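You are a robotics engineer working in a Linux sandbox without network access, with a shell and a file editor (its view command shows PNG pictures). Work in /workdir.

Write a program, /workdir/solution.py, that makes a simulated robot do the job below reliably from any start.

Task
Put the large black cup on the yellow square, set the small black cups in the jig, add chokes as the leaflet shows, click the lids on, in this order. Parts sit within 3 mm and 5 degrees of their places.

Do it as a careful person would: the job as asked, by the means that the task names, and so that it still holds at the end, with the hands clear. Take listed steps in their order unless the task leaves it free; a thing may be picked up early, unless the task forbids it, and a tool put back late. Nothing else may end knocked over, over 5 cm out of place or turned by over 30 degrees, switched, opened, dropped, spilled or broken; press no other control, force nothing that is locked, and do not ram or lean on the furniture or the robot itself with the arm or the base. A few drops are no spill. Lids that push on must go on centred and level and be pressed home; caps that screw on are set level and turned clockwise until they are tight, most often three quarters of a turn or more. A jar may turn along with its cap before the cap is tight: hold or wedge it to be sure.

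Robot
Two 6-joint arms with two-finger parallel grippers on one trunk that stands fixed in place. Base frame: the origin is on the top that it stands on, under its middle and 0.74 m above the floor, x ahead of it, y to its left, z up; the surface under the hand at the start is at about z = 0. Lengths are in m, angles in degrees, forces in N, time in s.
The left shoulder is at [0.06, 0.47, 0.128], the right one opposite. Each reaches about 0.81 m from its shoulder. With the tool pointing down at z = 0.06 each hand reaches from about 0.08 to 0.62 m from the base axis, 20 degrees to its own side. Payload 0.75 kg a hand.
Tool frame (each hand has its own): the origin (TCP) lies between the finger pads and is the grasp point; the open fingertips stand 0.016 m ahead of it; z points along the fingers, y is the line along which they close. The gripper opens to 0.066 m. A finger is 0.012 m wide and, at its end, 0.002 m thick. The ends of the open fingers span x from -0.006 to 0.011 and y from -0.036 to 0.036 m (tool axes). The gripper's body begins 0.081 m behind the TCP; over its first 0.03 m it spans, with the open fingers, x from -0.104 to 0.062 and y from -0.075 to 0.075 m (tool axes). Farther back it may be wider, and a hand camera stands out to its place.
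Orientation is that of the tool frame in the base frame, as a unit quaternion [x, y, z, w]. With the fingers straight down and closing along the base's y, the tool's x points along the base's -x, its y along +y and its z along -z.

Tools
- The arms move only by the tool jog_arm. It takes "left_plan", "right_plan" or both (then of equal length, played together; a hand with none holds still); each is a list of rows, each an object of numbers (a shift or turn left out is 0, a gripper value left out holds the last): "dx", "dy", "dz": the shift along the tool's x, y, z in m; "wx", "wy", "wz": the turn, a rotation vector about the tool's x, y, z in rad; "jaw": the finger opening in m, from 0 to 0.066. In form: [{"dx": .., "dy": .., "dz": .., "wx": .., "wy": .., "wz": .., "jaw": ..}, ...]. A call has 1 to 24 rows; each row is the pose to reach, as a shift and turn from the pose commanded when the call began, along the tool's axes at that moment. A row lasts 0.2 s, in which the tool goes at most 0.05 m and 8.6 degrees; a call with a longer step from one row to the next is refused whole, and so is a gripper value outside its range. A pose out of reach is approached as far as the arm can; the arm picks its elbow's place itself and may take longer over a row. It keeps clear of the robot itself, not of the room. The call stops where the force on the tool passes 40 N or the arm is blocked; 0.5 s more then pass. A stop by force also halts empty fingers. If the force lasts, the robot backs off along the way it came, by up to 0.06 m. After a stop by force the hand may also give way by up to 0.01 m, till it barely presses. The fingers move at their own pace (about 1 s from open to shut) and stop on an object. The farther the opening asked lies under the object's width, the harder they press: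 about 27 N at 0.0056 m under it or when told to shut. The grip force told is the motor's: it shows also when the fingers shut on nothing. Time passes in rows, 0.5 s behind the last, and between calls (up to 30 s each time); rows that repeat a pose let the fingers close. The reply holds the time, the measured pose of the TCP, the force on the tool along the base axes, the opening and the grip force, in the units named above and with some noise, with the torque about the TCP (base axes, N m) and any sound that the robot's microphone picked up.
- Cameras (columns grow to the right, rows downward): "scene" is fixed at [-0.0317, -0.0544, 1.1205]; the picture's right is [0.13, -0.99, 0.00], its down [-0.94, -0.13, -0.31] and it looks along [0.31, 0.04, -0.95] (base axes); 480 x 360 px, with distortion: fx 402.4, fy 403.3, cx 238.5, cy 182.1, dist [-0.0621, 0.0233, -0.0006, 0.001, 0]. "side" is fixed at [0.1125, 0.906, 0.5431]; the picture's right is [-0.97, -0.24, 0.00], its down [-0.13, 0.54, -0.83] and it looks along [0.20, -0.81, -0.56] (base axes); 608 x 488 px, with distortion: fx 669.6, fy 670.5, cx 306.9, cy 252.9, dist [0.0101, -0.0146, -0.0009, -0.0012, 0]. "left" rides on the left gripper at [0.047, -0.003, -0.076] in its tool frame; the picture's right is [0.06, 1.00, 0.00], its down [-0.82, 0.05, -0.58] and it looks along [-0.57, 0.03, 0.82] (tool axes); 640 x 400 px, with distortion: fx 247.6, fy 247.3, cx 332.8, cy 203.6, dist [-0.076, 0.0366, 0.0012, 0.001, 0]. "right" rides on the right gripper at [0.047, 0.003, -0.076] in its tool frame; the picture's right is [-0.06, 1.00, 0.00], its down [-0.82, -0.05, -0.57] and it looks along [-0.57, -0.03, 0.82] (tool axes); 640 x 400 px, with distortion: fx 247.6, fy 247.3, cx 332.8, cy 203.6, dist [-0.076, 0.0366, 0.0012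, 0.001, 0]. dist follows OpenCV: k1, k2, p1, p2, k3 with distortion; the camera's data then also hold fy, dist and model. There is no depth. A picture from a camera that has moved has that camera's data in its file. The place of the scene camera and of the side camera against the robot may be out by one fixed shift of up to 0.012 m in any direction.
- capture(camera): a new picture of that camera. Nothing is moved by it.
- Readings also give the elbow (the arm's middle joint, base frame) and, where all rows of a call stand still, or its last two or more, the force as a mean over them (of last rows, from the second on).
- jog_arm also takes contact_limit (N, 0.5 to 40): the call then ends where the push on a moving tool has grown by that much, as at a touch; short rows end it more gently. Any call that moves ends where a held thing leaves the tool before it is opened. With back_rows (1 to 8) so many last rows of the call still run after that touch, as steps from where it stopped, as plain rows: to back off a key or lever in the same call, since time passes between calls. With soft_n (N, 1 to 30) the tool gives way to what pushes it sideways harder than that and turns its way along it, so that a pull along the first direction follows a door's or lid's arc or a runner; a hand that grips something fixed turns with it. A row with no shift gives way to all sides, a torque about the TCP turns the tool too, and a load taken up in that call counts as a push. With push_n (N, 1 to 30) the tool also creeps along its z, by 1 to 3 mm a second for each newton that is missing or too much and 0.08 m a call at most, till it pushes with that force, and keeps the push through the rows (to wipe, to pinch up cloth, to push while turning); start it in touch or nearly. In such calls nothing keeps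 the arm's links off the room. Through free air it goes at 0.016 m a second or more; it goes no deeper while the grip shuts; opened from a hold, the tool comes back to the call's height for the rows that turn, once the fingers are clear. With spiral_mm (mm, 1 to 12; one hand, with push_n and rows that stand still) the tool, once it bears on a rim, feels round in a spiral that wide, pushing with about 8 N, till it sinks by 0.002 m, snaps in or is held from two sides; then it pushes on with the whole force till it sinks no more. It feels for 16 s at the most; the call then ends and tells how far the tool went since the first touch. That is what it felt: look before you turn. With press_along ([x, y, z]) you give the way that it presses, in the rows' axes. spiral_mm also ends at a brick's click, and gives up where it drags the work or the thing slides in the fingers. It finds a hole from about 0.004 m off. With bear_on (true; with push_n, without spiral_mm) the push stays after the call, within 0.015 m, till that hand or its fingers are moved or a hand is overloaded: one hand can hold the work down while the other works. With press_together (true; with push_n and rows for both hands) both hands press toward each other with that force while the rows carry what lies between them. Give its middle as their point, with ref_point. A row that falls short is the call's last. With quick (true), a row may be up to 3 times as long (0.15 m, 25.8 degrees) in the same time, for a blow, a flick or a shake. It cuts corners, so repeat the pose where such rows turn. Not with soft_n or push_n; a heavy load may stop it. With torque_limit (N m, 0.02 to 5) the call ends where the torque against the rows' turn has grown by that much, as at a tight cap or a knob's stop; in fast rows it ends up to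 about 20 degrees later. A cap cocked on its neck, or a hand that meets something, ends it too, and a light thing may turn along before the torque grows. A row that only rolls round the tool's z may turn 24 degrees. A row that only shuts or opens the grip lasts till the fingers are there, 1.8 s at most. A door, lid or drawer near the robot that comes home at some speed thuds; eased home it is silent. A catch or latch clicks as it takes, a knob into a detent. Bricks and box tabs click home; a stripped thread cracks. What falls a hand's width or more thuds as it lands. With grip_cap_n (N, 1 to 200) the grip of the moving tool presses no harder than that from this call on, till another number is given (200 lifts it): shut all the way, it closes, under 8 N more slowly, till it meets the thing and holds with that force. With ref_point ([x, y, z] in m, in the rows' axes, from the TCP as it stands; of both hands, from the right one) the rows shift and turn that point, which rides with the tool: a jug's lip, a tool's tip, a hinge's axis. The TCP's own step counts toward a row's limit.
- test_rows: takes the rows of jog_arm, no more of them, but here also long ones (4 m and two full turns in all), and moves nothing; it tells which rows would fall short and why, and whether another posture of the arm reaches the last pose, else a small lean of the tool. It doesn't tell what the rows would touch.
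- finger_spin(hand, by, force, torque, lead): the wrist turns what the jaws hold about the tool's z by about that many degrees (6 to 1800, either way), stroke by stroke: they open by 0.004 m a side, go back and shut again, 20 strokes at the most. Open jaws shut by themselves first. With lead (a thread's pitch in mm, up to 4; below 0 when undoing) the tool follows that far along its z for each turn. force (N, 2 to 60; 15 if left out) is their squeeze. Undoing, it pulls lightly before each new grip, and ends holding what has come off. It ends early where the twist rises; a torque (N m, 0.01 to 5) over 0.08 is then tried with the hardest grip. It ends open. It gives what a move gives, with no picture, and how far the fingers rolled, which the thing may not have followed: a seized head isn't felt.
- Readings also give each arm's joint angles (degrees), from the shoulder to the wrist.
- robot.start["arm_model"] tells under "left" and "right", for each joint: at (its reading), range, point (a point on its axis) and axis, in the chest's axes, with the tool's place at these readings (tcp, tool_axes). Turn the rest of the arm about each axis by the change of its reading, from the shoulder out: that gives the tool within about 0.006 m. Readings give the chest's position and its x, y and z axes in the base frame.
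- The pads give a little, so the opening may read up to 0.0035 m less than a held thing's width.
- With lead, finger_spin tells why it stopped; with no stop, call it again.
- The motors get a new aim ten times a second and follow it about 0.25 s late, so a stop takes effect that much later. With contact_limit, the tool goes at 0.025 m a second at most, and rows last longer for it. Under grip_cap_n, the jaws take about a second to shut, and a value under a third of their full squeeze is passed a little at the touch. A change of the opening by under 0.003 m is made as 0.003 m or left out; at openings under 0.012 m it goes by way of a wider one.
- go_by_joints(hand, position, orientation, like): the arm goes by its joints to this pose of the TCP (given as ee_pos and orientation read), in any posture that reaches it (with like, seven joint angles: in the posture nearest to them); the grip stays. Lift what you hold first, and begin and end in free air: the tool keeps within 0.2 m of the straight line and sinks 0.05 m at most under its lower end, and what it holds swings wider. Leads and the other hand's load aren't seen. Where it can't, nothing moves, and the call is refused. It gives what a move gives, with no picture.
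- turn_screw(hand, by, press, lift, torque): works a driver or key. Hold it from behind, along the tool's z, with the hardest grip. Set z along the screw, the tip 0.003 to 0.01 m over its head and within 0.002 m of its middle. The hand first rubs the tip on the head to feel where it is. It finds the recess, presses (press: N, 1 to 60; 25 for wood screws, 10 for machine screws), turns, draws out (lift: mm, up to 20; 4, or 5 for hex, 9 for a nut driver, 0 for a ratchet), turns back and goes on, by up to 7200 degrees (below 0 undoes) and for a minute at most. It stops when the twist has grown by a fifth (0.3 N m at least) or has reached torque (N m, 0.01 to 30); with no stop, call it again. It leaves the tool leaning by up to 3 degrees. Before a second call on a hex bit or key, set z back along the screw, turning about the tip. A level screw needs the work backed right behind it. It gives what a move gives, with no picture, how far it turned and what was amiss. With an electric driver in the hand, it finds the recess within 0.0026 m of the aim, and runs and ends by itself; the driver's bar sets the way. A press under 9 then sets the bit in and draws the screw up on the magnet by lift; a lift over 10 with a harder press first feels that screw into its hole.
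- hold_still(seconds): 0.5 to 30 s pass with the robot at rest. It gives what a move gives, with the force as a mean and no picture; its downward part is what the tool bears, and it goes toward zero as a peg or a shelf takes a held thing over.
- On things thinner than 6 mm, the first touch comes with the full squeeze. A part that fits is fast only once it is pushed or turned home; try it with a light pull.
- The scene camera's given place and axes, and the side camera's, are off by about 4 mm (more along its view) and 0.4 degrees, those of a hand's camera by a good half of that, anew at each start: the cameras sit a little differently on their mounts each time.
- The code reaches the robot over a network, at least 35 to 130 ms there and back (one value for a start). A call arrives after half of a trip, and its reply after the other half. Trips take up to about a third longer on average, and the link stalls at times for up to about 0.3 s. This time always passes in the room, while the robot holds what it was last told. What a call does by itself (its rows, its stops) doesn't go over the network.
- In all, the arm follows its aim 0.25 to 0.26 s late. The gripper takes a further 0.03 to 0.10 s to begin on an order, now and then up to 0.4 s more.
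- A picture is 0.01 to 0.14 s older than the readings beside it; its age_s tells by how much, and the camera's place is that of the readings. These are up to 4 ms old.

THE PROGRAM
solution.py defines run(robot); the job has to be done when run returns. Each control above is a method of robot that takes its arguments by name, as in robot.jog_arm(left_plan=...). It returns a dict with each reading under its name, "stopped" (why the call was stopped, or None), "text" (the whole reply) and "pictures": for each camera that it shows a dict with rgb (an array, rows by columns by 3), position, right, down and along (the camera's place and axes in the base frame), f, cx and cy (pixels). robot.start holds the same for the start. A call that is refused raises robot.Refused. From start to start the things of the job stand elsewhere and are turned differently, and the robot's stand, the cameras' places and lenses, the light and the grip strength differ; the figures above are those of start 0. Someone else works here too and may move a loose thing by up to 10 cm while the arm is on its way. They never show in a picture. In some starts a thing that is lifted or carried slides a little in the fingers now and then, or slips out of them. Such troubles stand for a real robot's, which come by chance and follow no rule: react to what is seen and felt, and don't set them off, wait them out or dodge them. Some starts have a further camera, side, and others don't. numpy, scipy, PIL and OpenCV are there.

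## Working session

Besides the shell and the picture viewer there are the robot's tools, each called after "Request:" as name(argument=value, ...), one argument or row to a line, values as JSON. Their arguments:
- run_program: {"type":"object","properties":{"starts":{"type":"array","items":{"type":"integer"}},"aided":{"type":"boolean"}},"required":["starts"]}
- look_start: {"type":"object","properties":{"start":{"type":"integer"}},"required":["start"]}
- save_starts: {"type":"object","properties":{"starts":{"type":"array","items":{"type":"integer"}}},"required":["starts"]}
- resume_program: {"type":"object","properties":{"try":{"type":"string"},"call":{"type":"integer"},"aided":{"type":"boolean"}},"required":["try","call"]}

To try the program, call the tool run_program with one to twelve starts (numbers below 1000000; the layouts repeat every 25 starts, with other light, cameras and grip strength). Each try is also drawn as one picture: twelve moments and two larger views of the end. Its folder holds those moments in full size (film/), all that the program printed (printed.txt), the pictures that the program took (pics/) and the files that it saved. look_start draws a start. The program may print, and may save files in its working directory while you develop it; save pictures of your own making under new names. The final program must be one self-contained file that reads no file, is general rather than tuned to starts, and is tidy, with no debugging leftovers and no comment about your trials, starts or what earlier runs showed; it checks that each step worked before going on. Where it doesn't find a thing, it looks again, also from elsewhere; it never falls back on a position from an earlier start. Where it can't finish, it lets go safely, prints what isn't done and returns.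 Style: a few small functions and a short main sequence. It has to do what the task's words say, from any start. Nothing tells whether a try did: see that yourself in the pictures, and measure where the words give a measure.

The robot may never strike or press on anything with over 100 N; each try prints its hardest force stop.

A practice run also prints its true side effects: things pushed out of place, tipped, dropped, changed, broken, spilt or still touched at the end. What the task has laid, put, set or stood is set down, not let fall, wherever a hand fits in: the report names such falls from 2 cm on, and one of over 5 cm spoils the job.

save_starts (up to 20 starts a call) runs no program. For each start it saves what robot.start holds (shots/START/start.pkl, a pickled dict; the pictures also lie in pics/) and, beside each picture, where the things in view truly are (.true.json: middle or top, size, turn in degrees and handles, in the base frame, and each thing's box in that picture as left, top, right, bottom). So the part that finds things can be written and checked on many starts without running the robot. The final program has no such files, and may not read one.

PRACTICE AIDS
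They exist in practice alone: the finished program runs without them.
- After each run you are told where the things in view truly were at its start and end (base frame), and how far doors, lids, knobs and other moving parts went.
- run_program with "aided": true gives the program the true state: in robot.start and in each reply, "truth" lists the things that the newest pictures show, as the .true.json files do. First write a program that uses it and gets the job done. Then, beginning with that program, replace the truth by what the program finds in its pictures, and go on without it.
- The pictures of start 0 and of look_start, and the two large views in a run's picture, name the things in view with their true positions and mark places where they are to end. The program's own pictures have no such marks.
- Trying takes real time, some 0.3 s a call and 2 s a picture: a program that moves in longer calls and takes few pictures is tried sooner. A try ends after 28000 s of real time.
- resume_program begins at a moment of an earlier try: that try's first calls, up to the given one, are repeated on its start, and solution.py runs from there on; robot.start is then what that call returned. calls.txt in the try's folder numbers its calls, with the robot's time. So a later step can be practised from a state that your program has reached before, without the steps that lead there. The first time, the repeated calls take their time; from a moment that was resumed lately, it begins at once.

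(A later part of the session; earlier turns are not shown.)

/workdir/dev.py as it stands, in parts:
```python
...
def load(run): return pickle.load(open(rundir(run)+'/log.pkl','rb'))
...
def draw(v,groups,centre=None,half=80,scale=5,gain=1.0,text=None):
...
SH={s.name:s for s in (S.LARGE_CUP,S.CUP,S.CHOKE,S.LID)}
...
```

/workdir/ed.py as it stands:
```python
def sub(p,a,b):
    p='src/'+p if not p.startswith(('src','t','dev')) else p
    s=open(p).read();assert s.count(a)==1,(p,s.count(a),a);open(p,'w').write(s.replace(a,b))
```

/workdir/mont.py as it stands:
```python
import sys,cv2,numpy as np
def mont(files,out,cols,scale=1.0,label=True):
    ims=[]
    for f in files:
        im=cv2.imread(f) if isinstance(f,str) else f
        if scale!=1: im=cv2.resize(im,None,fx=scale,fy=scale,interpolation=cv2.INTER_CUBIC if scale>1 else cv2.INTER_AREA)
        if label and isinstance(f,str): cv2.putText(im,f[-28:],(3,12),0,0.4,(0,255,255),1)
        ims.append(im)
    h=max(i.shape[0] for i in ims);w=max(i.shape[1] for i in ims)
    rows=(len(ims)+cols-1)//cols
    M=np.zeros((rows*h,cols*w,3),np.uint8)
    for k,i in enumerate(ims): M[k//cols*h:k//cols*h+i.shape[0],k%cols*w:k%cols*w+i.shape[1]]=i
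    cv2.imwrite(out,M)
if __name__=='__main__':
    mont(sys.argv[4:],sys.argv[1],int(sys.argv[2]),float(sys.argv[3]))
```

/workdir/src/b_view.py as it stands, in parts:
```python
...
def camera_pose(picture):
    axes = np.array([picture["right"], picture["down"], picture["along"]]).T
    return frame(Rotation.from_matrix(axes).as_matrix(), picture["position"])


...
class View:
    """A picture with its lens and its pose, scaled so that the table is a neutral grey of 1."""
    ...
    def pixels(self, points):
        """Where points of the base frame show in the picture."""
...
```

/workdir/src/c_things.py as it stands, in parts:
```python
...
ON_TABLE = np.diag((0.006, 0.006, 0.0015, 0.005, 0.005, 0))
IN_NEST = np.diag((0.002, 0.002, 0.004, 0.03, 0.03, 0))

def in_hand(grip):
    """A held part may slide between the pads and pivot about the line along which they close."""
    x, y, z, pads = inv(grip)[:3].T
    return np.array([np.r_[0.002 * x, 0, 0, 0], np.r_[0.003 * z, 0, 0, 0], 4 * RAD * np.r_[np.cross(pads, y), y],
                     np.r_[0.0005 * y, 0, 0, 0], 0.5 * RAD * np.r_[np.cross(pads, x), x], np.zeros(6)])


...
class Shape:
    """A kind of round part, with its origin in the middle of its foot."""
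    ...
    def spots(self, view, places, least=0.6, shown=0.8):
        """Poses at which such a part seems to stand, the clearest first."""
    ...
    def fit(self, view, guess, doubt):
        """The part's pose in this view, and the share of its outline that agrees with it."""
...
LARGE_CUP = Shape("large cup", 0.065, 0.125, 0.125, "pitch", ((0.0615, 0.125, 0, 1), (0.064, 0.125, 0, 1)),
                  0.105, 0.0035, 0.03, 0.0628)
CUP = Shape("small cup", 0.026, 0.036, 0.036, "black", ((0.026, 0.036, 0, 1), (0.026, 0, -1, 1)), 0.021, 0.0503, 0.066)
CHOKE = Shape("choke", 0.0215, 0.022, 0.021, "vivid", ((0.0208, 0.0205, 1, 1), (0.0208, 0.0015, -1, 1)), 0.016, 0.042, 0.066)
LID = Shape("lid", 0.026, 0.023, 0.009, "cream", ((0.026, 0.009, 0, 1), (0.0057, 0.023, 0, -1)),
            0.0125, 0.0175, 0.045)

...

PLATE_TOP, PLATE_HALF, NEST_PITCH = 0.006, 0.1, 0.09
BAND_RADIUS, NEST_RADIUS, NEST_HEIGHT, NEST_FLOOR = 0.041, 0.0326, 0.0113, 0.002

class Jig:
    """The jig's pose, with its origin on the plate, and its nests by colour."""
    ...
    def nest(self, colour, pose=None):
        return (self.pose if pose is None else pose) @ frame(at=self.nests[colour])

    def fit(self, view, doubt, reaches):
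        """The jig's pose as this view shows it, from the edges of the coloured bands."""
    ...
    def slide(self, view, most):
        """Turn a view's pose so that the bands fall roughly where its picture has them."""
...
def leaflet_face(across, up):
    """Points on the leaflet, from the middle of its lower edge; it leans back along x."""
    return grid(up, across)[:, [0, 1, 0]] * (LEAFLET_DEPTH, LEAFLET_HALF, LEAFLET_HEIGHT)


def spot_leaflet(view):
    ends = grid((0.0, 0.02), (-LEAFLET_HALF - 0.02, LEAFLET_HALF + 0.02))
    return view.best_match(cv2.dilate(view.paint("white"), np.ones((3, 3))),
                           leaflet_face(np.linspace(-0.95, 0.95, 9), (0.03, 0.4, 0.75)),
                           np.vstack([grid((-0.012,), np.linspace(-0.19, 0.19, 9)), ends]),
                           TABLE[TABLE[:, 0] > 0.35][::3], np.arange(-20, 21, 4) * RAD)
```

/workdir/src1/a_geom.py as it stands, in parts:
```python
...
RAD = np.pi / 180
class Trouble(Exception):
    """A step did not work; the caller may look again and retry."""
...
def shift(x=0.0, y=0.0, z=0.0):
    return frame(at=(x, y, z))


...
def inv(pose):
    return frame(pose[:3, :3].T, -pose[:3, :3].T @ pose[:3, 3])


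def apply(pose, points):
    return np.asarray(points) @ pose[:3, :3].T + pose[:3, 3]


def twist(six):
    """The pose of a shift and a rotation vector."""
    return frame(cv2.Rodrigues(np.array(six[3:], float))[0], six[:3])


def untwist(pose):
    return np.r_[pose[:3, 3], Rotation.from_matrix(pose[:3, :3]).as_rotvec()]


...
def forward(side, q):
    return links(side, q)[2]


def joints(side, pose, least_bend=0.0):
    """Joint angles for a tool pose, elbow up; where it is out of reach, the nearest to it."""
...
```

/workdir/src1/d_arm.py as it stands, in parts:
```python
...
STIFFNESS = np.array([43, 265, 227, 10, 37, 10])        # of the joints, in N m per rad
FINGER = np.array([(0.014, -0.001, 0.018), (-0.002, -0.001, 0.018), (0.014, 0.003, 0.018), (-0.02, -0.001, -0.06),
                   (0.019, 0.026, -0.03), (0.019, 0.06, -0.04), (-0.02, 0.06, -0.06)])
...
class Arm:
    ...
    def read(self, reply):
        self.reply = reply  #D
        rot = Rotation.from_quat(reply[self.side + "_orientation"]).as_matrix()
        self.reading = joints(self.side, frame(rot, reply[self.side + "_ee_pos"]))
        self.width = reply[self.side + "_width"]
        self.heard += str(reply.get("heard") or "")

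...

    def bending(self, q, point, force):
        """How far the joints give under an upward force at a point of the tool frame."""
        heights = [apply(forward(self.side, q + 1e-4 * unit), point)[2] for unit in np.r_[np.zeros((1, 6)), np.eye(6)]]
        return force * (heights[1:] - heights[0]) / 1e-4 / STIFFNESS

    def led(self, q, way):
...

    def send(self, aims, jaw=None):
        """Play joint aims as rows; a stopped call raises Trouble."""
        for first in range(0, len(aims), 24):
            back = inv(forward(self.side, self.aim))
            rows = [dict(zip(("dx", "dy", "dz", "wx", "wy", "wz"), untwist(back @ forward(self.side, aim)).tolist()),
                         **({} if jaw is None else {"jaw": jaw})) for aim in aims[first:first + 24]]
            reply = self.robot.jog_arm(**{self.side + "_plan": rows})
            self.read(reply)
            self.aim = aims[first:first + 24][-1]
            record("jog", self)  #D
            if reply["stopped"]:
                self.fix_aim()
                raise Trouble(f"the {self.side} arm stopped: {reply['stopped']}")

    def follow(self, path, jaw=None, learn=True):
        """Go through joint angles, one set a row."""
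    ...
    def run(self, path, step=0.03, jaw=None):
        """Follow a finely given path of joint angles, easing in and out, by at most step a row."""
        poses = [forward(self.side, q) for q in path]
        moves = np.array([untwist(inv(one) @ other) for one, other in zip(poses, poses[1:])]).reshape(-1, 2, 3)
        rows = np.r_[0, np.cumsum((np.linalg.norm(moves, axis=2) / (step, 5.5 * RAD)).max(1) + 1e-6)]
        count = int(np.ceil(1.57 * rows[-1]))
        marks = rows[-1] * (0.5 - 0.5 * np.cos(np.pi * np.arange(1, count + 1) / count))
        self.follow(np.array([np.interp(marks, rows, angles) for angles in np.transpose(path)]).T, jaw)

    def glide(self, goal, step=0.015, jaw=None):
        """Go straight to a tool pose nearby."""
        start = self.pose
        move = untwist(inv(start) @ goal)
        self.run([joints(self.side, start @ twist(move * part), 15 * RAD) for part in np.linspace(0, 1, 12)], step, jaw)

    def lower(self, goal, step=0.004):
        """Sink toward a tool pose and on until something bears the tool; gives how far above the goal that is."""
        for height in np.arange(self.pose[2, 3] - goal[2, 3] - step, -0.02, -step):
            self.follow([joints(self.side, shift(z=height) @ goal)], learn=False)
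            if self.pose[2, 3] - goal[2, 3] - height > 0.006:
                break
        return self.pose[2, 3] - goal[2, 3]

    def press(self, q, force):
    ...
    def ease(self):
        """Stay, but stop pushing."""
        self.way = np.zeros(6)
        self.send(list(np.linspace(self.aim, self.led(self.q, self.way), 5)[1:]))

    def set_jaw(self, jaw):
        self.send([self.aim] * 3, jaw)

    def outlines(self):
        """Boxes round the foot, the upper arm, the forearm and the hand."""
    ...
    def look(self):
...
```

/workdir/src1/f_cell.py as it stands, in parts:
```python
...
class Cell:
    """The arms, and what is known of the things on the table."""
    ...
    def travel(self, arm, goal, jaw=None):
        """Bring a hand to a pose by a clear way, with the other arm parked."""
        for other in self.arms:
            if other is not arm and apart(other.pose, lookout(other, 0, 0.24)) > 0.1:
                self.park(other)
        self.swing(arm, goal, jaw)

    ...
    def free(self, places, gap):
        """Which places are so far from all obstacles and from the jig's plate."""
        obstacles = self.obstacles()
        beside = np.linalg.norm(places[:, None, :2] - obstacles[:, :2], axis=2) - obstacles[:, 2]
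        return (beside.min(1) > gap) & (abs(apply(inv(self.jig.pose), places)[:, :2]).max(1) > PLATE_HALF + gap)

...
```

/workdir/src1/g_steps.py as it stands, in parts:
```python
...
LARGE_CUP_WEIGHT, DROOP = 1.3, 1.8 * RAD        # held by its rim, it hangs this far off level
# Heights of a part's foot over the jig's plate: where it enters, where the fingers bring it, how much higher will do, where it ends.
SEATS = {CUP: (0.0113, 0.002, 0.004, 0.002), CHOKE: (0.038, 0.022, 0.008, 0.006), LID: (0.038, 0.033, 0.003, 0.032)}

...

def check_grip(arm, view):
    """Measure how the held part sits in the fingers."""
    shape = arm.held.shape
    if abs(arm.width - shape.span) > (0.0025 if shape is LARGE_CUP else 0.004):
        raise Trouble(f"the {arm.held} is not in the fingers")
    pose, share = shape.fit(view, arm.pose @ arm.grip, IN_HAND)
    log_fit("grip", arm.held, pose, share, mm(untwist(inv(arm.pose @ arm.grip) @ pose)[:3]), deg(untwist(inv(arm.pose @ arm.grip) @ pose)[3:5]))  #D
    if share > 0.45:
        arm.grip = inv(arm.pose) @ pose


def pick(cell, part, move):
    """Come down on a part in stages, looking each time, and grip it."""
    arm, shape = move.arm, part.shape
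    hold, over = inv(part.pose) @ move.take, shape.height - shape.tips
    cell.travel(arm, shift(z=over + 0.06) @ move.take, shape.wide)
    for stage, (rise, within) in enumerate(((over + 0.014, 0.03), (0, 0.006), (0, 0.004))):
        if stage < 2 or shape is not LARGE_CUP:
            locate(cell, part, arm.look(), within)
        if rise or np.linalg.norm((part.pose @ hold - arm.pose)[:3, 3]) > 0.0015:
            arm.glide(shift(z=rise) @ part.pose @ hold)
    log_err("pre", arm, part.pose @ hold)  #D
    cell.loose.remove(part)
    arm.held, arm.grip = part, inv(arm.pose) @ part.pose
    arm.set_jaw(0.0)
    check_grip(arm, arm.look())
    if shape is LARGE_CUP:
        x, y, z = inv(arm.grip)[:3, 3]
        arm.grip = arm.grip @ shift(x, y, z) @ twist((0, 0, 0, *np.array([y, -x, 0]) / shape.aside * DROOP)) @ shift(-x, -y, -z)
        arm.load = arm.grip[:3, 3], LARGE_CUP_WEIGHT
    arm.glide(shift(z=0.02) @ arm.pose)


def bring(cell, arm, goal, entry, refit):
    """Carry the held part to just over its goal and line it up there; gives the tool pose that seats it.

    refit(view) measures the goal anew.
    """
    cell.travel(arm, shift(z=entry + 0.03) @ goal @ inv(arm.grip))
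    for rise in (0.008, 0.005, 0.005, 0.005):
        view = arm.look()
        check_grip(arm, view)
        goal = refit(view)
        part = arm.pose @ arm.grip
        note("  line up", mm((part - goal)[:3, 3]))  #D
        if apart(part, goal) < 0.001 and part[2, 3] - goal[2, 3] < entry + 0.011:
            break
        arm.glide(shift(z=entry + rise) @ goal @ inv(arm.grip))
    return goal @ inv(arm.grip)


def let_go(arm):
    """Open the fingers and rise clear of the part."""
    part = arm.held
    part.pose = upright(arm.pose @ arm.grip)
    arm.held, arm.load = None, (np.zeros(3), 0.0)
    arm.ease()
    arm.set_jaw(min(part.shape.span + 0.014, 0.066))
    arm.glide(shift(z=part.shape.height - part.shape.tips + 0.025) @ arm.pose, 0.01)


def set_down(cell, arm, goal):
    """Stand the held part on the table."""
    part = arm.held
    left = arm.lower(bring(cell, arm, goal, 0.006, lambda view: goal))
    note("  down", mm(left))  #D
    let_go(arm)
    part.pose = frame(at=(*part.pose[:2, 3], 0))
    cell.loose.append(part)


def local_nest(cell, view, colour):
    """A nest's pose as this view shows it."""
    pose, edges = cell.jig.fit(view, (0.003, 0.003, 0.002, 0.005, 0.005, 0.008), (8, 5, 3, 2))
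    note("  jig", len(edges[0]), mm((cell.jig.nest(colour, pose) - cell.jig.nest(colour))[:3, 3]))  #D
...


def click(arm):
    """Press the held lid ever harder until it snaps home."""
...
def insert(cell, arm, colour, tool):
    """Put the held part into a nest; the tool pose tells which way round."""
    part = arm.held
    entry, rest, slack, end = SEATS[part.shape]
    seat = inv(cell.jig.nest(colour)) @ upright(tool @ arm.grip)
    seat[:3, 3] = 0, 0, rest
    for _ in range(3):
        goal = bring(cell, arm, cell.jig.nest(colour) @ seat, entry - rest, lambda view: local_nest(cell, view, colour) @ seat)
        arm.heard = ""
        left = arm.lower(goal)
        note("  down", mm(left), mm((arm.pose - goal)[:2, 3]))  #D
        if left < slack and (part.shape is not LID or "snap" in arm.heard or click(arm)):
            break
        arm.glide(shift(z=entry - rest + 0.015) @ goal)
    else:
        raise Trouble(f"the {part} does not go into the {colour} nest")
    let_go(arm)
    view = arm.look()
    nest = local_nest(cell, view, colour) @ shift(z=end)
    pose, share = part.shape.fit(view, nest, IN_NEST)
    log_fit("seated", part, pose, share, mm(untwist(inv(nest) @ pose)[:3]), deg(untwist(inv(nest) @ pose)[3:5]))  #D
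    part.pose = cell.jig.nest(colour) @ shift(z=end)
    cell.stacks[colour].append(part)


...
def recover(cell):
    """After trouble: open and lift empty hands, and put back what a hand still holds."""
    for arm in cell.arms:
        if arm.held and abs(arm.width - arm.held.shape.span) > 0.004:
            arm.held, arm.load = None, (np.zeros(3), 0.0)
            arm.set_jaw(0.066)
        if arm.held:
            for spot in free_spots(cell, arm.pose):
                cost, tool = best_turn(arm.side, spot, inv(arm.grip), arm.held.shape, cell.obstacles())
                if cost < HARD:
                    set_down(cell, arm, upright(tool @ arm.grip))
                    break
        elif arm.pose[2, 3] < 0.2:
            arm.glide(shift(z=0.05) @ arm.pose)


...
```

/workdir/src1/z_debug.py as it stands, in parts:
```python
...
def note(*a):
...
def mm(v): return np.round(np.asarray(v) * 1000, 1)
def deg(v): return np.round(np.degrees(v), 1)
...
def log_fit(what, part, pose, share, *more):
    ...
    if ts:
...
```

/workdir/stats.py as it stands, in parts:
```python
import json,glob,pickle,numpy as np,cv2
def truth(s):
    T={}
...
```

View /workdir/v/a.png

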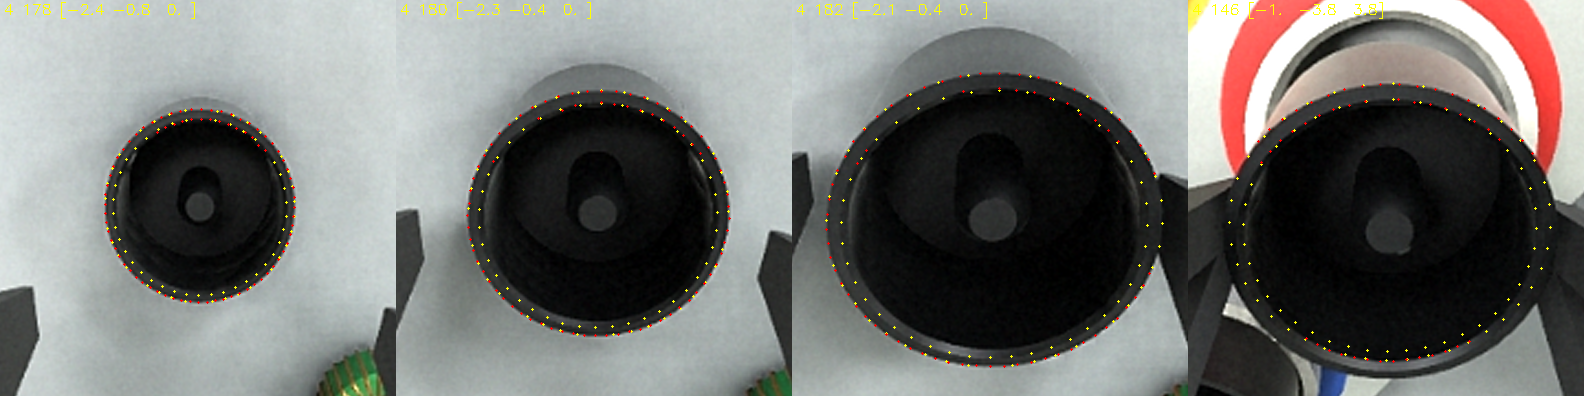

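```bash
cd /workdir && python - <<'EOF'
from ed import sub
sub('c_things.py','''CUP = Shape("small cup", 0.026, 0.036, 0.036, "black", ((0.026, 0.036, 0, 1), (0.026, 0, -1, 1)), 0.021, 0.0503, 0.066)
CHOKE = Shape("choke", 0.0215, 0.022, 0.021, "vivid", ((0.0208, 0.0205, 1, 1), (0.0208, 0.0015, -1, 1)), 0.016, 0.042, 0.066)
LID = Shape("lid", 0.026, 0.023, 0.009, "cream", ((0.026, 0.009, 0, 1), (0.0057, 0.023, 0, -1)),
            0.0125, 0.0175, 0.045)''','''CUP = Shape("small cup", 0.026, 0.036, 0.036, "black", ((0.026, 0.036, 0, 1), (0.0238, 0.036, -1, 1)), 0.021, 0.0503, 0.066)
CHOKE = Shape("choke", 0.0215, 0.022, 0.021, "vivid", ((0.0201, 0.0205, 1, 1), (0.0201, 0.0015, -1, 1)), 0.015, 0.042, 0.066)
LID = Shape("lid", 0.026, 0.023, 0.009, "cream", ((0.026, 0.009, 1, 1), (0.026, 0.006, -1, 1), (0.0057, 0.023, 0, -1)),
            0.0125, 0.0175, 0.045)''')
sub('c_things.py','''PLATE_TOP, PLATE_HALF, NEST_PITCH = 0.006, 0.1, 0.09
BAND_RADIUS, NEST_RADIUS, NEST_HEIGHT, NEST_FLOOR = 0.041, 0.0326, 0.0113, 0.002''','''PLATE_TOP, PLATE_HALF, NEST_PITCH = 0.0085, 0.1, 0.09
BAND_RADIUS, NEST_RADIUS, NEST_HEIGHT = 0.041, 0.0326, 0.0113''')
sub('c_things.py','''IN_NEST = np.diag''','''GRIPPED = np.diag((0.003, 0.003, 0.0005, 0.005, 0.005, 0))
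IN_NEST = np.diag''')

sub('d_arm.py','''        heights = [apply(forward(self.side, q + 1e-4 * unit), point)[2] for unit in np.r_[np.zeros((1, 6)), np.eye(6)]]
        return force * (heights[1:] - heights[0]) / 1e-4 / STIFFNESS
''','''        return force * self.slope(q, point)[2] / STIFFNESS

    def slope(self, q, point):
        """How a point of the tool frame moves with each joint."""
        places = np.array([apply(forward(self.side, q + 1e-4 * unit), point) for unit in np.r_[np.zeros((1, 6)), np.eye(6)]])
        return (places[1:] - places[0]).T / 1e-4

    def reach(self, q, point, place):
        """Joint angles near q that bring a point of the tool frame to a place, by the joints that move finely."""
        for _ in range(2):
            slope = self.slope(q, point)
            q = q + FINE * (slope.T @ np.linalg.solve(slope * FINE @ slope.T, place - apply(forward(self.side, q), point)))
        return q
''')
sub('d_arm.py','''FINGER = np.array''','''FINE = np.array([0.02, 1, 0.005, 1, 1, 0.1])            # their share in fine moves; the waist and the elbow stick and jump
FINGER = np.array''')
sub('d_arm.py','''        """Play joint aims as rows; a stopped call raises Trouble."""
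        for first in range(0, len(aims), 24):
            back = inv(forward(self.side, self.aim))
            rows = [dict(zip(("dx", "dy", "dz", "wx", "wy", "wz"), untwist(back @ forward(self.side, aim)).tolist()),
                         **({} if jaw is None else {"jaw": jaw})) for aim in aims[first:first + 24]]
            reply = self.robot.jog_arm(**{self.side + "_plan": rows})
            self.read(reply)
            self.aim = aims[first:first + 24][-1]
''','''        """Play joint aims as rows, dividing steps that are too long; a stopped call raises Trouble."""
        ends = [self.aim, *aims]
        aims = [aim for one, other, rows in zip(ends, ends[1:], self.rows(ends, 0.04, 7.5 * RAD))
                for aim in np.linspace(one, other, 2 + int(rows))[1:]]
        for first in range(0, len(aims), 24):
            back = inv(forward(self.side, self.aim))
            rows = [dict(zip(("dx", "dy", "dz", "wx", "wy", "wz"), untwist(back @ forward(self.side, aim)).tolist()),
                         **({} if jaw is None else {"jaw": jaw})) for aim in aims[first:first + 24]]
            reply = self.robot.jog_arm(**{self.side + "_plan": rows})
            self.read(reply)
            self.aim = aims[first:first + 24][-1]
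''')
sub('d_arm.py','''    def send(self, aims, jaw=None):''','''    def rows(self, path, step, angle):
        """How many rows each leg of a path of joint angles takes, at such a step and turn a row."""
        poses = [forward(self.side, q) for q in path]
        moves = np.array([untwist(inv(one) @ other) for one, other in zip(poses, poses[1:])]).reshape(-1, 2, 3)
        return (np.linalg.norm(moves, axis=2) / (step, angle)).max(1)

    def send(self, aims, jaw=None):''')
sub('d_arm.py','''        poses = [forward(self.side, q) for q in path]
        moves = np.array([untwist(inv(one) @ other) for one, other in zip(poses, poses[1:])]).reshape(-1, 2, 3)
        rows = np.r_[0, np.cumsum((np.linalg.norm(moves, axis=2) / (step, 5.5 * RAD)).max(1) + 1e-6)]
''','''        rows = np.r_[0, np.cumsum(self.rows(path, step, 5.5 * RAD) + 1e-6)]
''')
sub('d_arm.py','''    def lower(self, goal, step=0.004):
        """Sink toward a tool pose and on until something bears the tool; gives how far above the goal that is."""
        for height in np.arange(self.pose[2, 3] - goal[2, 3] - step, -0.02, -step):
            self.follow([joints(self.side, shift(z=height) @ goal)], learn=False)
            if self.pose[2, 3] - goal[2, 3] - height > 0.006:
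                break
        return self.pose[2, 3] - goal[2, 3]
''','''    def lower(self, place, entry, beyond):
        """Line the held part's foot up just over the entry height, then sink it past its place until something bears it."""
        def step(height):
            self.follow([self.reach(self.q, self.grip[:3, 3], place + (0, 0, height))], learn=height > entry)
            note("    step", mm(height), mm((self.pose @ self.grip)[:3, 3] - place))  #D
            return (self.pose @ self.grip)[:3, 3] - place - (0, 0, height)
        self.ease()
        step(entry + 0.006)
        for _ in range(4):
            if np.linalg.norm(step(entry + 0.003)[:2]) < 0.0006:
                break
        for height in np.arange(entry, -beyond, -0.0025):
            if step(height)[2] > 0.0045:
                break
''')

s=open('src/g_steps.py').read()
a=s.index('def check_grip'); b=s.index('def pick(')
s=s[:a]+'''def check_grip(arm, view):
    """Make sure that the part is in the fingers, and measure it anew if it has slid in them."""
    shape, doubt = arm.held.shape, in_hand(arm.grip)
    if not arm.holds():
        raise Trouble(f"the {arm.held} is not in the fingers")
    kept = shape.fit(view, arm.pose @ arm.grip, 0.03 * doubt)[1]
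    pose, share = shape.fit(view, arm.pose @ arm.grip, doubt)
    log_fit("grip", arm.held, pose if share > max(kept + 0.2, 0.55) else arm.pose @ arm.grip, share, f"kept {kept:.2f}", "SLID" * (share > max(kept + 0.2, 0.55)), mm(untwist(inv(arm.pose @ arm.grip) @ pose)[:3]), deg(untwist(inv(arm.pose @ arm.grip) @ pose)[3:5]))  #D
    if share > max(kept + 0.2, 0.55):
        arm.grip = inv(arm.pose) @ pose


'''+s[b:]
a=s.index('    arm.set_jaw(0.0)\n'); b=s.index('def let_go')
s=s[:a]+'''    arm.set_jaw(0.0)
    if not arm.holds():
        raise Trouble(f"the fingers missed the {part}")
    if shape is LARGE_CUP:
        x, y, z = inv(arm.grip)[:3, 3]
        arm.grip = arm.grip @ shift(x, y, z) @ twist((0, 0, 0, *np.array([y, -x, 0]) / shape.aside * DROOP)) @ shift(-x, -y, -z)
        arm.load = arm.grip[:3, 3], LARGE_CUP_WEIGHT
    else:
        view = arm.look()
        pose, share = shape.fit(view, arm.pose @ arm.grip, GRIPPED)
        log_fit("first", part, pose, share, mm(untwist(inv(arm.pose @ arm.grip) @ pose)[:3]))  #D
        if share > 0.4:
            arm.grip = inv(arm.pose) @ pose
    arm.glide(shift(z=0.02) @ arm.pose)


def bring(cell, arm, goal, entry, refit):
    """Carry the held part to just over its goal, which refit(view) measures anew; gives that goal."""
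    cell.travel(arm, shift(z=entry + 0.03) @ goal @ inv(arm.grip))
    for _ in range(3):
        view, grip = arm.look(), arm.grip
        check_grip(arm, view)
        goal = refit(view)
        note("  line up", mm((arm.pose @ arm.grip - goal)[:3, 3]))  #D
        if arm.grip is grip and (arm.pose @ grip)[2, 3] < goal[2, 3] + entry + 0.018:
            break
        hover = arm.reach(joints(arm.side, goal @ inv(arm.grip)), arm.grip[:3, 3], goal[:3, 3] + (0, 0, entry + 0.01))
        arm.run([arm.q, hover], 0.01)
    return goal


'''+s[b:]
a=s.index('    left = arm.lower(bring'); b=s.index('    let_go(arm)\n    part.pose = frame')
s=s[:a]+'''    bring(cell, arm, goal, 0.002, lambda view: goal)
    arm.lower(goal[:3, 3], 0.002, 0.02)
'''+s[b:]
a=s.index('    for _ in range(3):\n        goal = bring'); b=s.index('    else:\n        raise Trouble(f"the {part} does not go')
s=s[:a]+'''    for _ in range(2):
        goal = bring(cell, arm, cell.jig.nest(colour) @ seat, entry - rest, lambda view: local_nest(cell, view, colour) @ seat)
        arm.heard = ""
        arm.lower(goal[:3, 3], entry - rest, 0.005)
        check_grip(arm, arm.look())
        off = untwist(inv(goal) @ arm.pose @ arm.grip)
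        note("  down", mm(off[:3]), deg(off[3:5]))  #D
        if off[2] < slack and (part.shape is not LID or "snap" in arm.heard or click(arm)):
            break
        arm.glide(shift(z=entry - off[2] - rest + 0.015) @ arm.pose)
'''+s[b:]
s=s.replace('SEATS = {CUP: (0.0113, 0.002, 0.004, 0.002), CHOKE: (0.038, 0.022, 0.008, 0.006), LID: (0.038, 0.033, 0.003, 0.032)}','SEATS = {CUP: (0.0113, 0.0, 0.003, 0.0), CHOKE: (0.036, 0.021, 0.006, 0.004), LID: (0.036, 0.031, 0.002, 0.03)}')
s=s.replace('''        if arm.held and abs(arm.width - arm.held.shape.span) > 0.004:
''','''        if arm.held and not arm.holds():
''')
s=s.replace('''    log_fit("seated", part, pose, share, mm(untwist(inv(nest) @ pose)[:3]), deg(untwist(inv(nest) @ pose)[3:5]))  #D
''','''    log_fit("seated", part, pose, share, mm(untwist(inv(nest) @ pose)[:3]), deg(untwist(inv(nest) @ pose)[3:5]))  #D
''')
open('src/g_steps.py','w').write(s)
sub('d_arm.py','''    def bending(self''','''    def holds(self):
        """Whether the opening is that of a grip on the part that should be held."""
        return abs(self.width - self.held.shape.span) < min(0.004, 0.75 * self.held.shape.span)

    def bending(self''')
EOF
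./build.sh && python -c "import solution" && cat t17.py | head -40; cat t11.py | head -40
```

```text
from dev import *
def kind(n): return 'choke' if 'choke' in n else {'large black cup':'large cup','small black cup':'small cup','cream lid':'lid'}.get(n)
R={};ims=[]
for run,rng in (('runs/010_start2',range(36,84)),('runs/010_start3',range(30,97)),('runs/010_start2',range(88,124))):
    L=load(run);known={}
    for i in rng:
        e=L[i]
        if 'png' not in e: continue
        v=view(e);eye=v.pose[:3,3]
        places=S.TABLE[(np.linalg.norm(S.TABLE-eye,axis=1)<1.9*eye[2])&np.isfinite(S.sample(v.grey,v.pixels(S.TABLE)))]
        lf=[t for x in L[:40] for t in x.get('truth') or [] if t['name']=='leaflet'][0];y=np.radians(lf['yaw']+90);lp=S.frame(at=(*(np.array(lf['centre'][:2])-0.0965*np.array([np.cos(y),np.sin(y)])),0))@S.turn('z',y)
        hull=cv2.convexHull(v.pixels(S.apply(lp,S.leaflet_face((-1,0,1),(0,.5,1)))).astype(np.float32))
        for sh in SH.values():
            for sc,p in sh.spots(v,places,0.5):
                if cv2.pointPolygonTest(hull,v.pixels(S.apply(p,(0,0,sh.face))).tolist(),False)>0: continue
                pose,share=sh.fit(v,p,S.ON_TABLE)
                d=min([np.linalg.norm(pose[:2,3]-t['centre'][:2]) for t in e['truth'] if kind(t['name'])==sh.name]+[1])
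                R.setdefault((sh.name,e['kind'],d<.02),[]).append((sc,share,d))
                if (d>=.02 and share>.25) or (d<.02 and share<.35):
                    px=v.pixels(S.apply(pose,(0,0,sh.face)));ims.append(draw(v,[(px,(0,0,255))],px,50,1.5,text=f"{sh.name[:5]} {int(d<.02)} {sc:.2f} {share:.2f}"))
for k in sorted(R):
    a=np.array(R[k]);print(k,len(a),'score',np.percentile(a[:,0],[0,10,50,100]).round(2),'share',np.percentile(a[:,1],[0,10,50,90,100]).round(2),S.mm(np.percentile(a[:,2],[50,100])))
mont(ims[:72],'v/a.png',12)
from dev import *
from stats import truth
import time
S.note=lambda *a:None
class R: pass
ims=[];allt={};fp=[]
def kind(n): return 'choke' if 'choke' in n else {'large black cup':'large cup','small black cup':'small cup','cream lid':'lid'}.get(n)
for s in range(40):
    r=R();r.start=st=pickle.load(open(f'shots/{s}/start.pkl','rb'));p=st['pictures']['scene'];T=truth(s)
    c=S.Cell(r);v=S.View(p,S.camera_pose(p),[b for a in c.arms for b in a.outlines()])
    sq=[t for t in T if t['name']=='yellow square'][0]['top']
    c.jig=S.Jig(S.shift(.296,sq[1]+.33,.006),{k:np.array([x,y,0])*.045 for k,(x,y) in {'red':(1,1),'blue':(1,-1),'yellow':(-1,1),'green':(-1,-1)}.items()})
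    v0=S.View(p,S.camera_pose(p));c.jig.slide(v0,12);v.pose=v0.pose;c.leaflet=S.spot_leaflet(v0)[1]
    leaflet = cv2.convexHull(v.pixels(S.apply(c.leaflet, S.leaflet_face((-1, 0, 1), (0, 0.5, 1)))).astype(np.float32))
    for sh in SH.values():
        D=sh.spots(v,S.TABLE,0.3);used=set()
        for t in T:
            if kind(t['name'])!=sh.name: continue
            vis=np.isfinite(S.sample(v.grey,v.pixels(S.circle(sh.radius,sh.face)+[*t['centre'][:2],0]))).mean()
            m=[(i,d) for i,d in enumerate(D) if np.linalg.norm(d[1][:2,3]-t['centre'][:2])<0.03]
            used|={i for i,_ in m}
            if vis>.95:
                sc,e=(m[0][1][0],np.linalg.norm(m[0][1][1][:2,3]-t['centre'][:2])) if m else (0,0)
                allt.setdefault(t['name'],[]).append((sc,e))
                if m and sh is S.CHOKE and v.colour_name(S.apply(m[0][1][1],sh.top())) not in t['name']: print('colour wrong',s,t['name'])
                if sc<.7: ims.append(draw(v,[],v.pixels(t['centre']),25,3,text=f"{s} miss {sc:.2f}"))
        for i,(sc,pose) in enumerate(D):
            px=v.pixels(S.apply(pose,(0,0,sh.face)))
            if i not in used and sc>.5 and c.free(pose[None,:3,3],.45*sh.radius)[0] and cv2.pointPolygonTest(leaflet,px.tolist(),False)<0:
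                ims.append(draw(v,[(px,(0,0,255))],px,25,3,text=f"{s} {sh.name} {sc:.2f}"))
for k,a in allt.items(): a=np.array(a);print(k,len(a),np.percentile(a[:,0],[0,5,25,50]),S.mm(np.percentile(a[:,1],[50,95,100])))
mont(ims[:96],'v/a.png',12)
```

```bash
cd /workdir && cat > t22.py <<'EOF'
from dev import *
from stats import truth
S.note=lambda *a:None
class R: pass
def kind(n): return 'choke' if 'choke' in n else {'large black cup':'large cup','small black cup':'small cup','cream lid':'lid'}.get(n)
res={};ims=[]
for s in range(40):
    r=R();r.start=st=pickle.load(open(f'shots/{s}/start.pkl','rb'));p=st['pictures']['scene'];T=truth(s)
    c=S.Cell(r);v=S.View(p,S.camera_pose(p),[b for a in c.arms for b in a.outlines()])
    sq=[t for t in T if t['name']=='yellow square'][0]['top']
    c.jig=S.Jig(S.shift(.296,sq[1]+.33,.0085),{k:np.array([x,y,0])*.045 for k,(x,y) in {'red':(1,1),'blue':(1,-1),'yellow':(-1,1),'green':(-1,-1)}.items()})
    v0=S.View(p,S.camera_pose(p));c.jig.slide(v0,12);v.pose=v0.pose;c.leaflet=S.spot_leaflet(v0)[1]
    leaflet = cv2.convexHull(v.pixels(S.apply(c.leaflet, S.leaflet_face((-1, 0, 1), (0, 0.5, 1)))).astype(np.float32))
    for sh in SH.values():
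        for sc,pose in sh.spots(v,S.TABLE,0.5):
            px=v.pixels(S.apply(pose,(0,0,sh.face)))
            if not(c.free(pose[None,:3,3],.45*sh.radius)[0] and cv2.pointPolygonTest(leaflet,px.tolist(),False)<0): continue
            q,share=sh.fit(v,pose,S.ON_TABLE)
            d=min([np.linalg.norm(q[:2,3]-t['centre'][:2]) for t in T if kind(t['name'])==sh.name]+[1])
            res.setdefault((sh.name,d<.02),[]).append((sc,share,d))
            if (d>=.02 and share>.35) or (d<.02 and share<.55): ims.append(draw(v,[(px,(0,0,255))],px,25,3,text=f"{s} {sh.name[:5]} {int(d<.02)} {share:.2f}"))
for k in sorted(res):
    a=np.array(res[k]);print(k,len(a),'score',np.percentile(a[:,0],[0,10,50,100]).round(2),'share',np.percentile(a[:,1],[0,10,50,90,100]).round(2),S.mm(np.percentile(a[:,2],[50,100])))
if ims: mont(ims[:48],'v/a.png',12)
EOF
time python t22.py
```

```text
('choke', np.False_) 15 score [0.5  0.51 0.55 0.65] share [0.31 0.32 0.38 0.6  0.8 ] [600.6 731.5]
('choke', np.True_) 85 score [0.57 0.88 0.98 1.  ] share [0.66 0.84 1.   1.   1.  ] [3.3 9. ]
('large cup', np.True_) 18 score [0.54 0.9  1.   1.  ] share [0.33 0.91 0.97 1.   1.  ] [3.  7.6]
('lid', np.True_) 107 score [0.56 0.77 0.94 0.99] share [0.92 0.99 1.   1.   1.  ] [3.4 8. ]
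('small cup', np.False_) 5 score [0.51 0.51 0.57 0.62] share [0.42 0.42 0.53 0.63 0.69] [374.1 672.2]
('small cup', np.True_) 98 score [0.52 0.79 0.98 1.  ] share [0.26 0.65 0.82 1.   1.  ] [ 3.7 16.7]
real	0m42.999s
user	0m41.168s
sys	0m1.957s
```

Request:
run_program(
  starts=[3,4,6],
  aided=true,
)

```text
start 3: the program ran to its end; ended at 812 s after 571 calls; force stops 0; side effects: none; picture: runs/014_start3/film.png
truly, at the start (base frame, m): large black cup middle [0.636, -0.009, 0.063], turned 175.0 degrees; yellow square top [0.396, -0.23, 0.0], turned -90.0 degrees; small black cup middle [0.444, 0.241, 0.018], turned 34.0 degrees; red choke middle [0.287, 0.417, 0.011], turned -163.0 degrees; small black cup middle [0.225, 0.273, 0.018], turned -61.0 degrees; blue choke middle [0.443, 0.376, 0.011], turned 173.0 degrees; small black cup middle [0.341, 0.28, 0.018], turned -100.0 degrees; yellow choke middle [0.156, 0.614, 0.011], turned -121.0 degrees; small black cup middle [0.059, 0.199, 0.018], turned -136.0 degrees; green choke middle [0.406, 0.561, 0.011], turned 109.0 degrees; cream lid middle [0.508, -0.145, 0.012], turned -144.0 degrees; cream lid middle [0.403, -0.084, 0.012], turned -136.0 degrees; cream lid middle [0.28, -0.152, 0.012], turned 125.0 degrees; cream lid middle [0.148, -0.196, 0.012], turned 130.0 degrees; leaflet middle [0.61, 0.365, 0.133], turned -89.0 degrees; masking tape middle [0.606, -0.32, 0.013], turned -90.0 degrees
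truly, at the end (base frame, m): large black cup middle [0.399, -0.231, 0.063], turned 66.0 degrees; yellow square top [0.396, -0.23, 0.0], turned -90.0 degrees; small black cup middle [0.341, 0.145, 0.026], turned 17.0 degrees; red choke middle [0.34, 0.145, 0.023], turned 163.0 degrees; small black cup middle [0.252, 0.055, 0.026], turned -77.0 degrees; blue choke middle [0.342, 0.054, 0.023], turned 136.0 degrees; small black cup middle [0.251, 0.146, 0.026], turned -126.0 degrees; yellow choke middle [0.252, 0.146, 0.023], turned 124.0 degrees; small black cup middle [0.341, 0.055, 0.026], turned -105.0 degrees; green choke middle [0.251, 0.056, 0.023], turned 31.0 degrees; cream lid middle [0.341, 0.055, 0.05], turned -14.0 degrees; cream lid middle [0.251, 0.146, 0.05], turned -134.0 degrees; cream lid middle [0.341, 0.145, 0.05], turned 160.0 degrees; cream lid middle [0.252, 0.055, 0.05], turned 127.0 degrees; leaflet middle [0.61, 0.365, 0.133], turned -89.0 degrees; masking tape middle [0.606, -0.32, 0.013], turned -90.0 degrees

start 4: the program ran to its end; ended at 888 s after 672 calls; force stops 0; side effects: none; picture: runs/014_start4/film.png
truly, at the start (base frame, m): large black cup middle [0.508, -0.082, 0.063], turned 27.0 degrees; yellow square top [0.396, -0.33, 0.0], turned -90.0 degrees; small black cup middle [0.285, 0.205, 0.018], turned -164.0 degrees; red choke middle [0.151, 0.251, 0.011], turned 84.0 degrees; small black cup middle [0.131, -0.044, 0.018], turned -64.0 degrees; blue choke middle [0.399, 0.388, 0.011], turned -3.0 degrees; small black cup middle [0.243, 0.287, 0.018], turned -105.0 degrees; yellow choke middle [0.457, 0.302, 0.011], turned -92.0 degrees; small black cup middle [0.255, 0.458, 0.018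], turned -160.0 degrees; green choke middle [0.333, 0.528, 0.011], turned 124.0 degrees; cream lid middle [0.178, -0.381, 0.012], turned 13.0 degrees; cream lid middle [0.214, -0.211, 0.012], turned 134.0 degrees; cream lid middle [0.306, -0.19, 0.012], turned 63.0 degrees; cream lid middle [0.291, -0.295, 0.012], turned 0.0 degrees; leaflet middle [0.605, 0.243, 0.133], turned -86.0 degrees
truly, at the end (base frame, m): large black cup middle [0.395, -0.33, 0.063], turned -39.0 degrees; yellow square top [0.396, -0.33, 0.0], turned -90.0 degrees; small black cup middle [0.341, 0.045, 0.026], turned -168.0 degrees; red choke middle [0.34, 0.045, 0.023], turned 93.0 degrees; small black cup middle [0.341, -0.045, 0.026], turned -116.0 degrees; blue choke middle [0.341, -0.046, 0.023], turned -59.0 degrees; small black cup middle [0.251, -0.044, 0.026], turned -128.0 degrees; yellow choke middle [0.249, 0.045, 0.023], turned -149.0 degrees; small black cup middle [0.25, 0.045, 0.026], turned -135.0 degrees; green choke middle [0.25, -0.043, 0.023], turned 41.0 degrees; cream lid middle [0.178, -0.381, 0.012], turned 13.0 degrees; cream lid middle [0.341, 0.045, 0.05], turned 137.0 degrees; cream lid middle [0.25, 0.045, 0.05], turned 69.0 degrees; cream lid middle [0.291, -0.295, 0.012], turned 0.0 degrees; leaflet middle [0.605, 0.243, 0.133], turned -86.0 degrees
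Not done: the lid is not where it was

start 6: the program ran to its end; ended at 705 s after 499 calls; force stops 0; side effects: none; picture: runs/014_start6/film.png
truly, at the start (base frame, m): large black cup middle [0.466, -0.152, 0.063], turned -142.0 degrees; yellow square top [0.396, -0.43, 0.0], turned -90.0 degrees; small black cup middle [0.133, -0.026, 0.018], turned -113.0 degrees; red choke middle [0.324, 0.046, 0.011], turned -91.0 degrees; small black cup middle [0.337, 0.13, 0.018], turned -139.0 degrees; blue choke middle [0.079, -0.14, 0.011], turned 66.0 degrees; small black cup middle [0.391, 0.353, 0.018], turned 101.0 degrees; yellow choke middle [0.451, 0.097, 0.011], turned 38.0 degrees; small black cup middle [0.172, 0.098, 0.018], turned -2.0 degrees; green choke middle [0.157, 0.267, 0.011], turned 127.0 degrees; cream lid middle [0.225, -0.457, 0.012], turned 49.0 degrees; cream lid middle [0.345, -0.288, 0.012], turned -98.0 degrees; cream lid middle [0.142, -0.297, 0.012], turned 173.0 degrees; cream lid middle [0.482, -0.301, 0.012], turned -60.0 degrees; masking tape middle [0.606, -0.52, 0.013], turned -90.0 degrees; leaflet middle [0.61, 0.181, 0.133], turned -87.0 degrees
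truly, at the end (base frame, m): large black cup middle [0.397, -0.428, 0.063], turned 175.0 degrees; yellow square top [0.396, -0.43, 0.0], turned -90.0 degrees; small black cup middle [0.341, -0.146, 0.026], turned -115.0 degrees; red choke middle [0.341, -0.055, 0.023], turned -100.0 degrees; small black cup middle [0.341, -0.055, 0.026], turned -148.0 degrees; blue choke middle [0.341, -0.145, 0.023], turned 28.0 degrees; small black cup middle [0.251, -0.056, 0.026], turned 49.0 degrees; yellow choke middle [0.25, -0.055, 0.023], turned 12.0 degrees; small black cup middle [0.251, -0.146, 0.026], turned -20.0 degrees; green choke middle [0.251, -0.145, 0.023], turned 136.0 degrees; cream lid middle [0.341, -0.146, 0.05], turned 140.0 degrees; cream lid middle [0.251, -0.146, 0.05], turned -101.0 degrees; cream lid middle [0.341, -0.055, 0.05], turned 161.0 degrees; cream lid middle [0.251, -0.056, 0.05], turned -16.0 degrees; masking tape middle [0.606, -0.52, 0.013], turned -90.0 degrees; leaflet middle [0.61, 0.181, 0.133], turned -87.0 degrees
```

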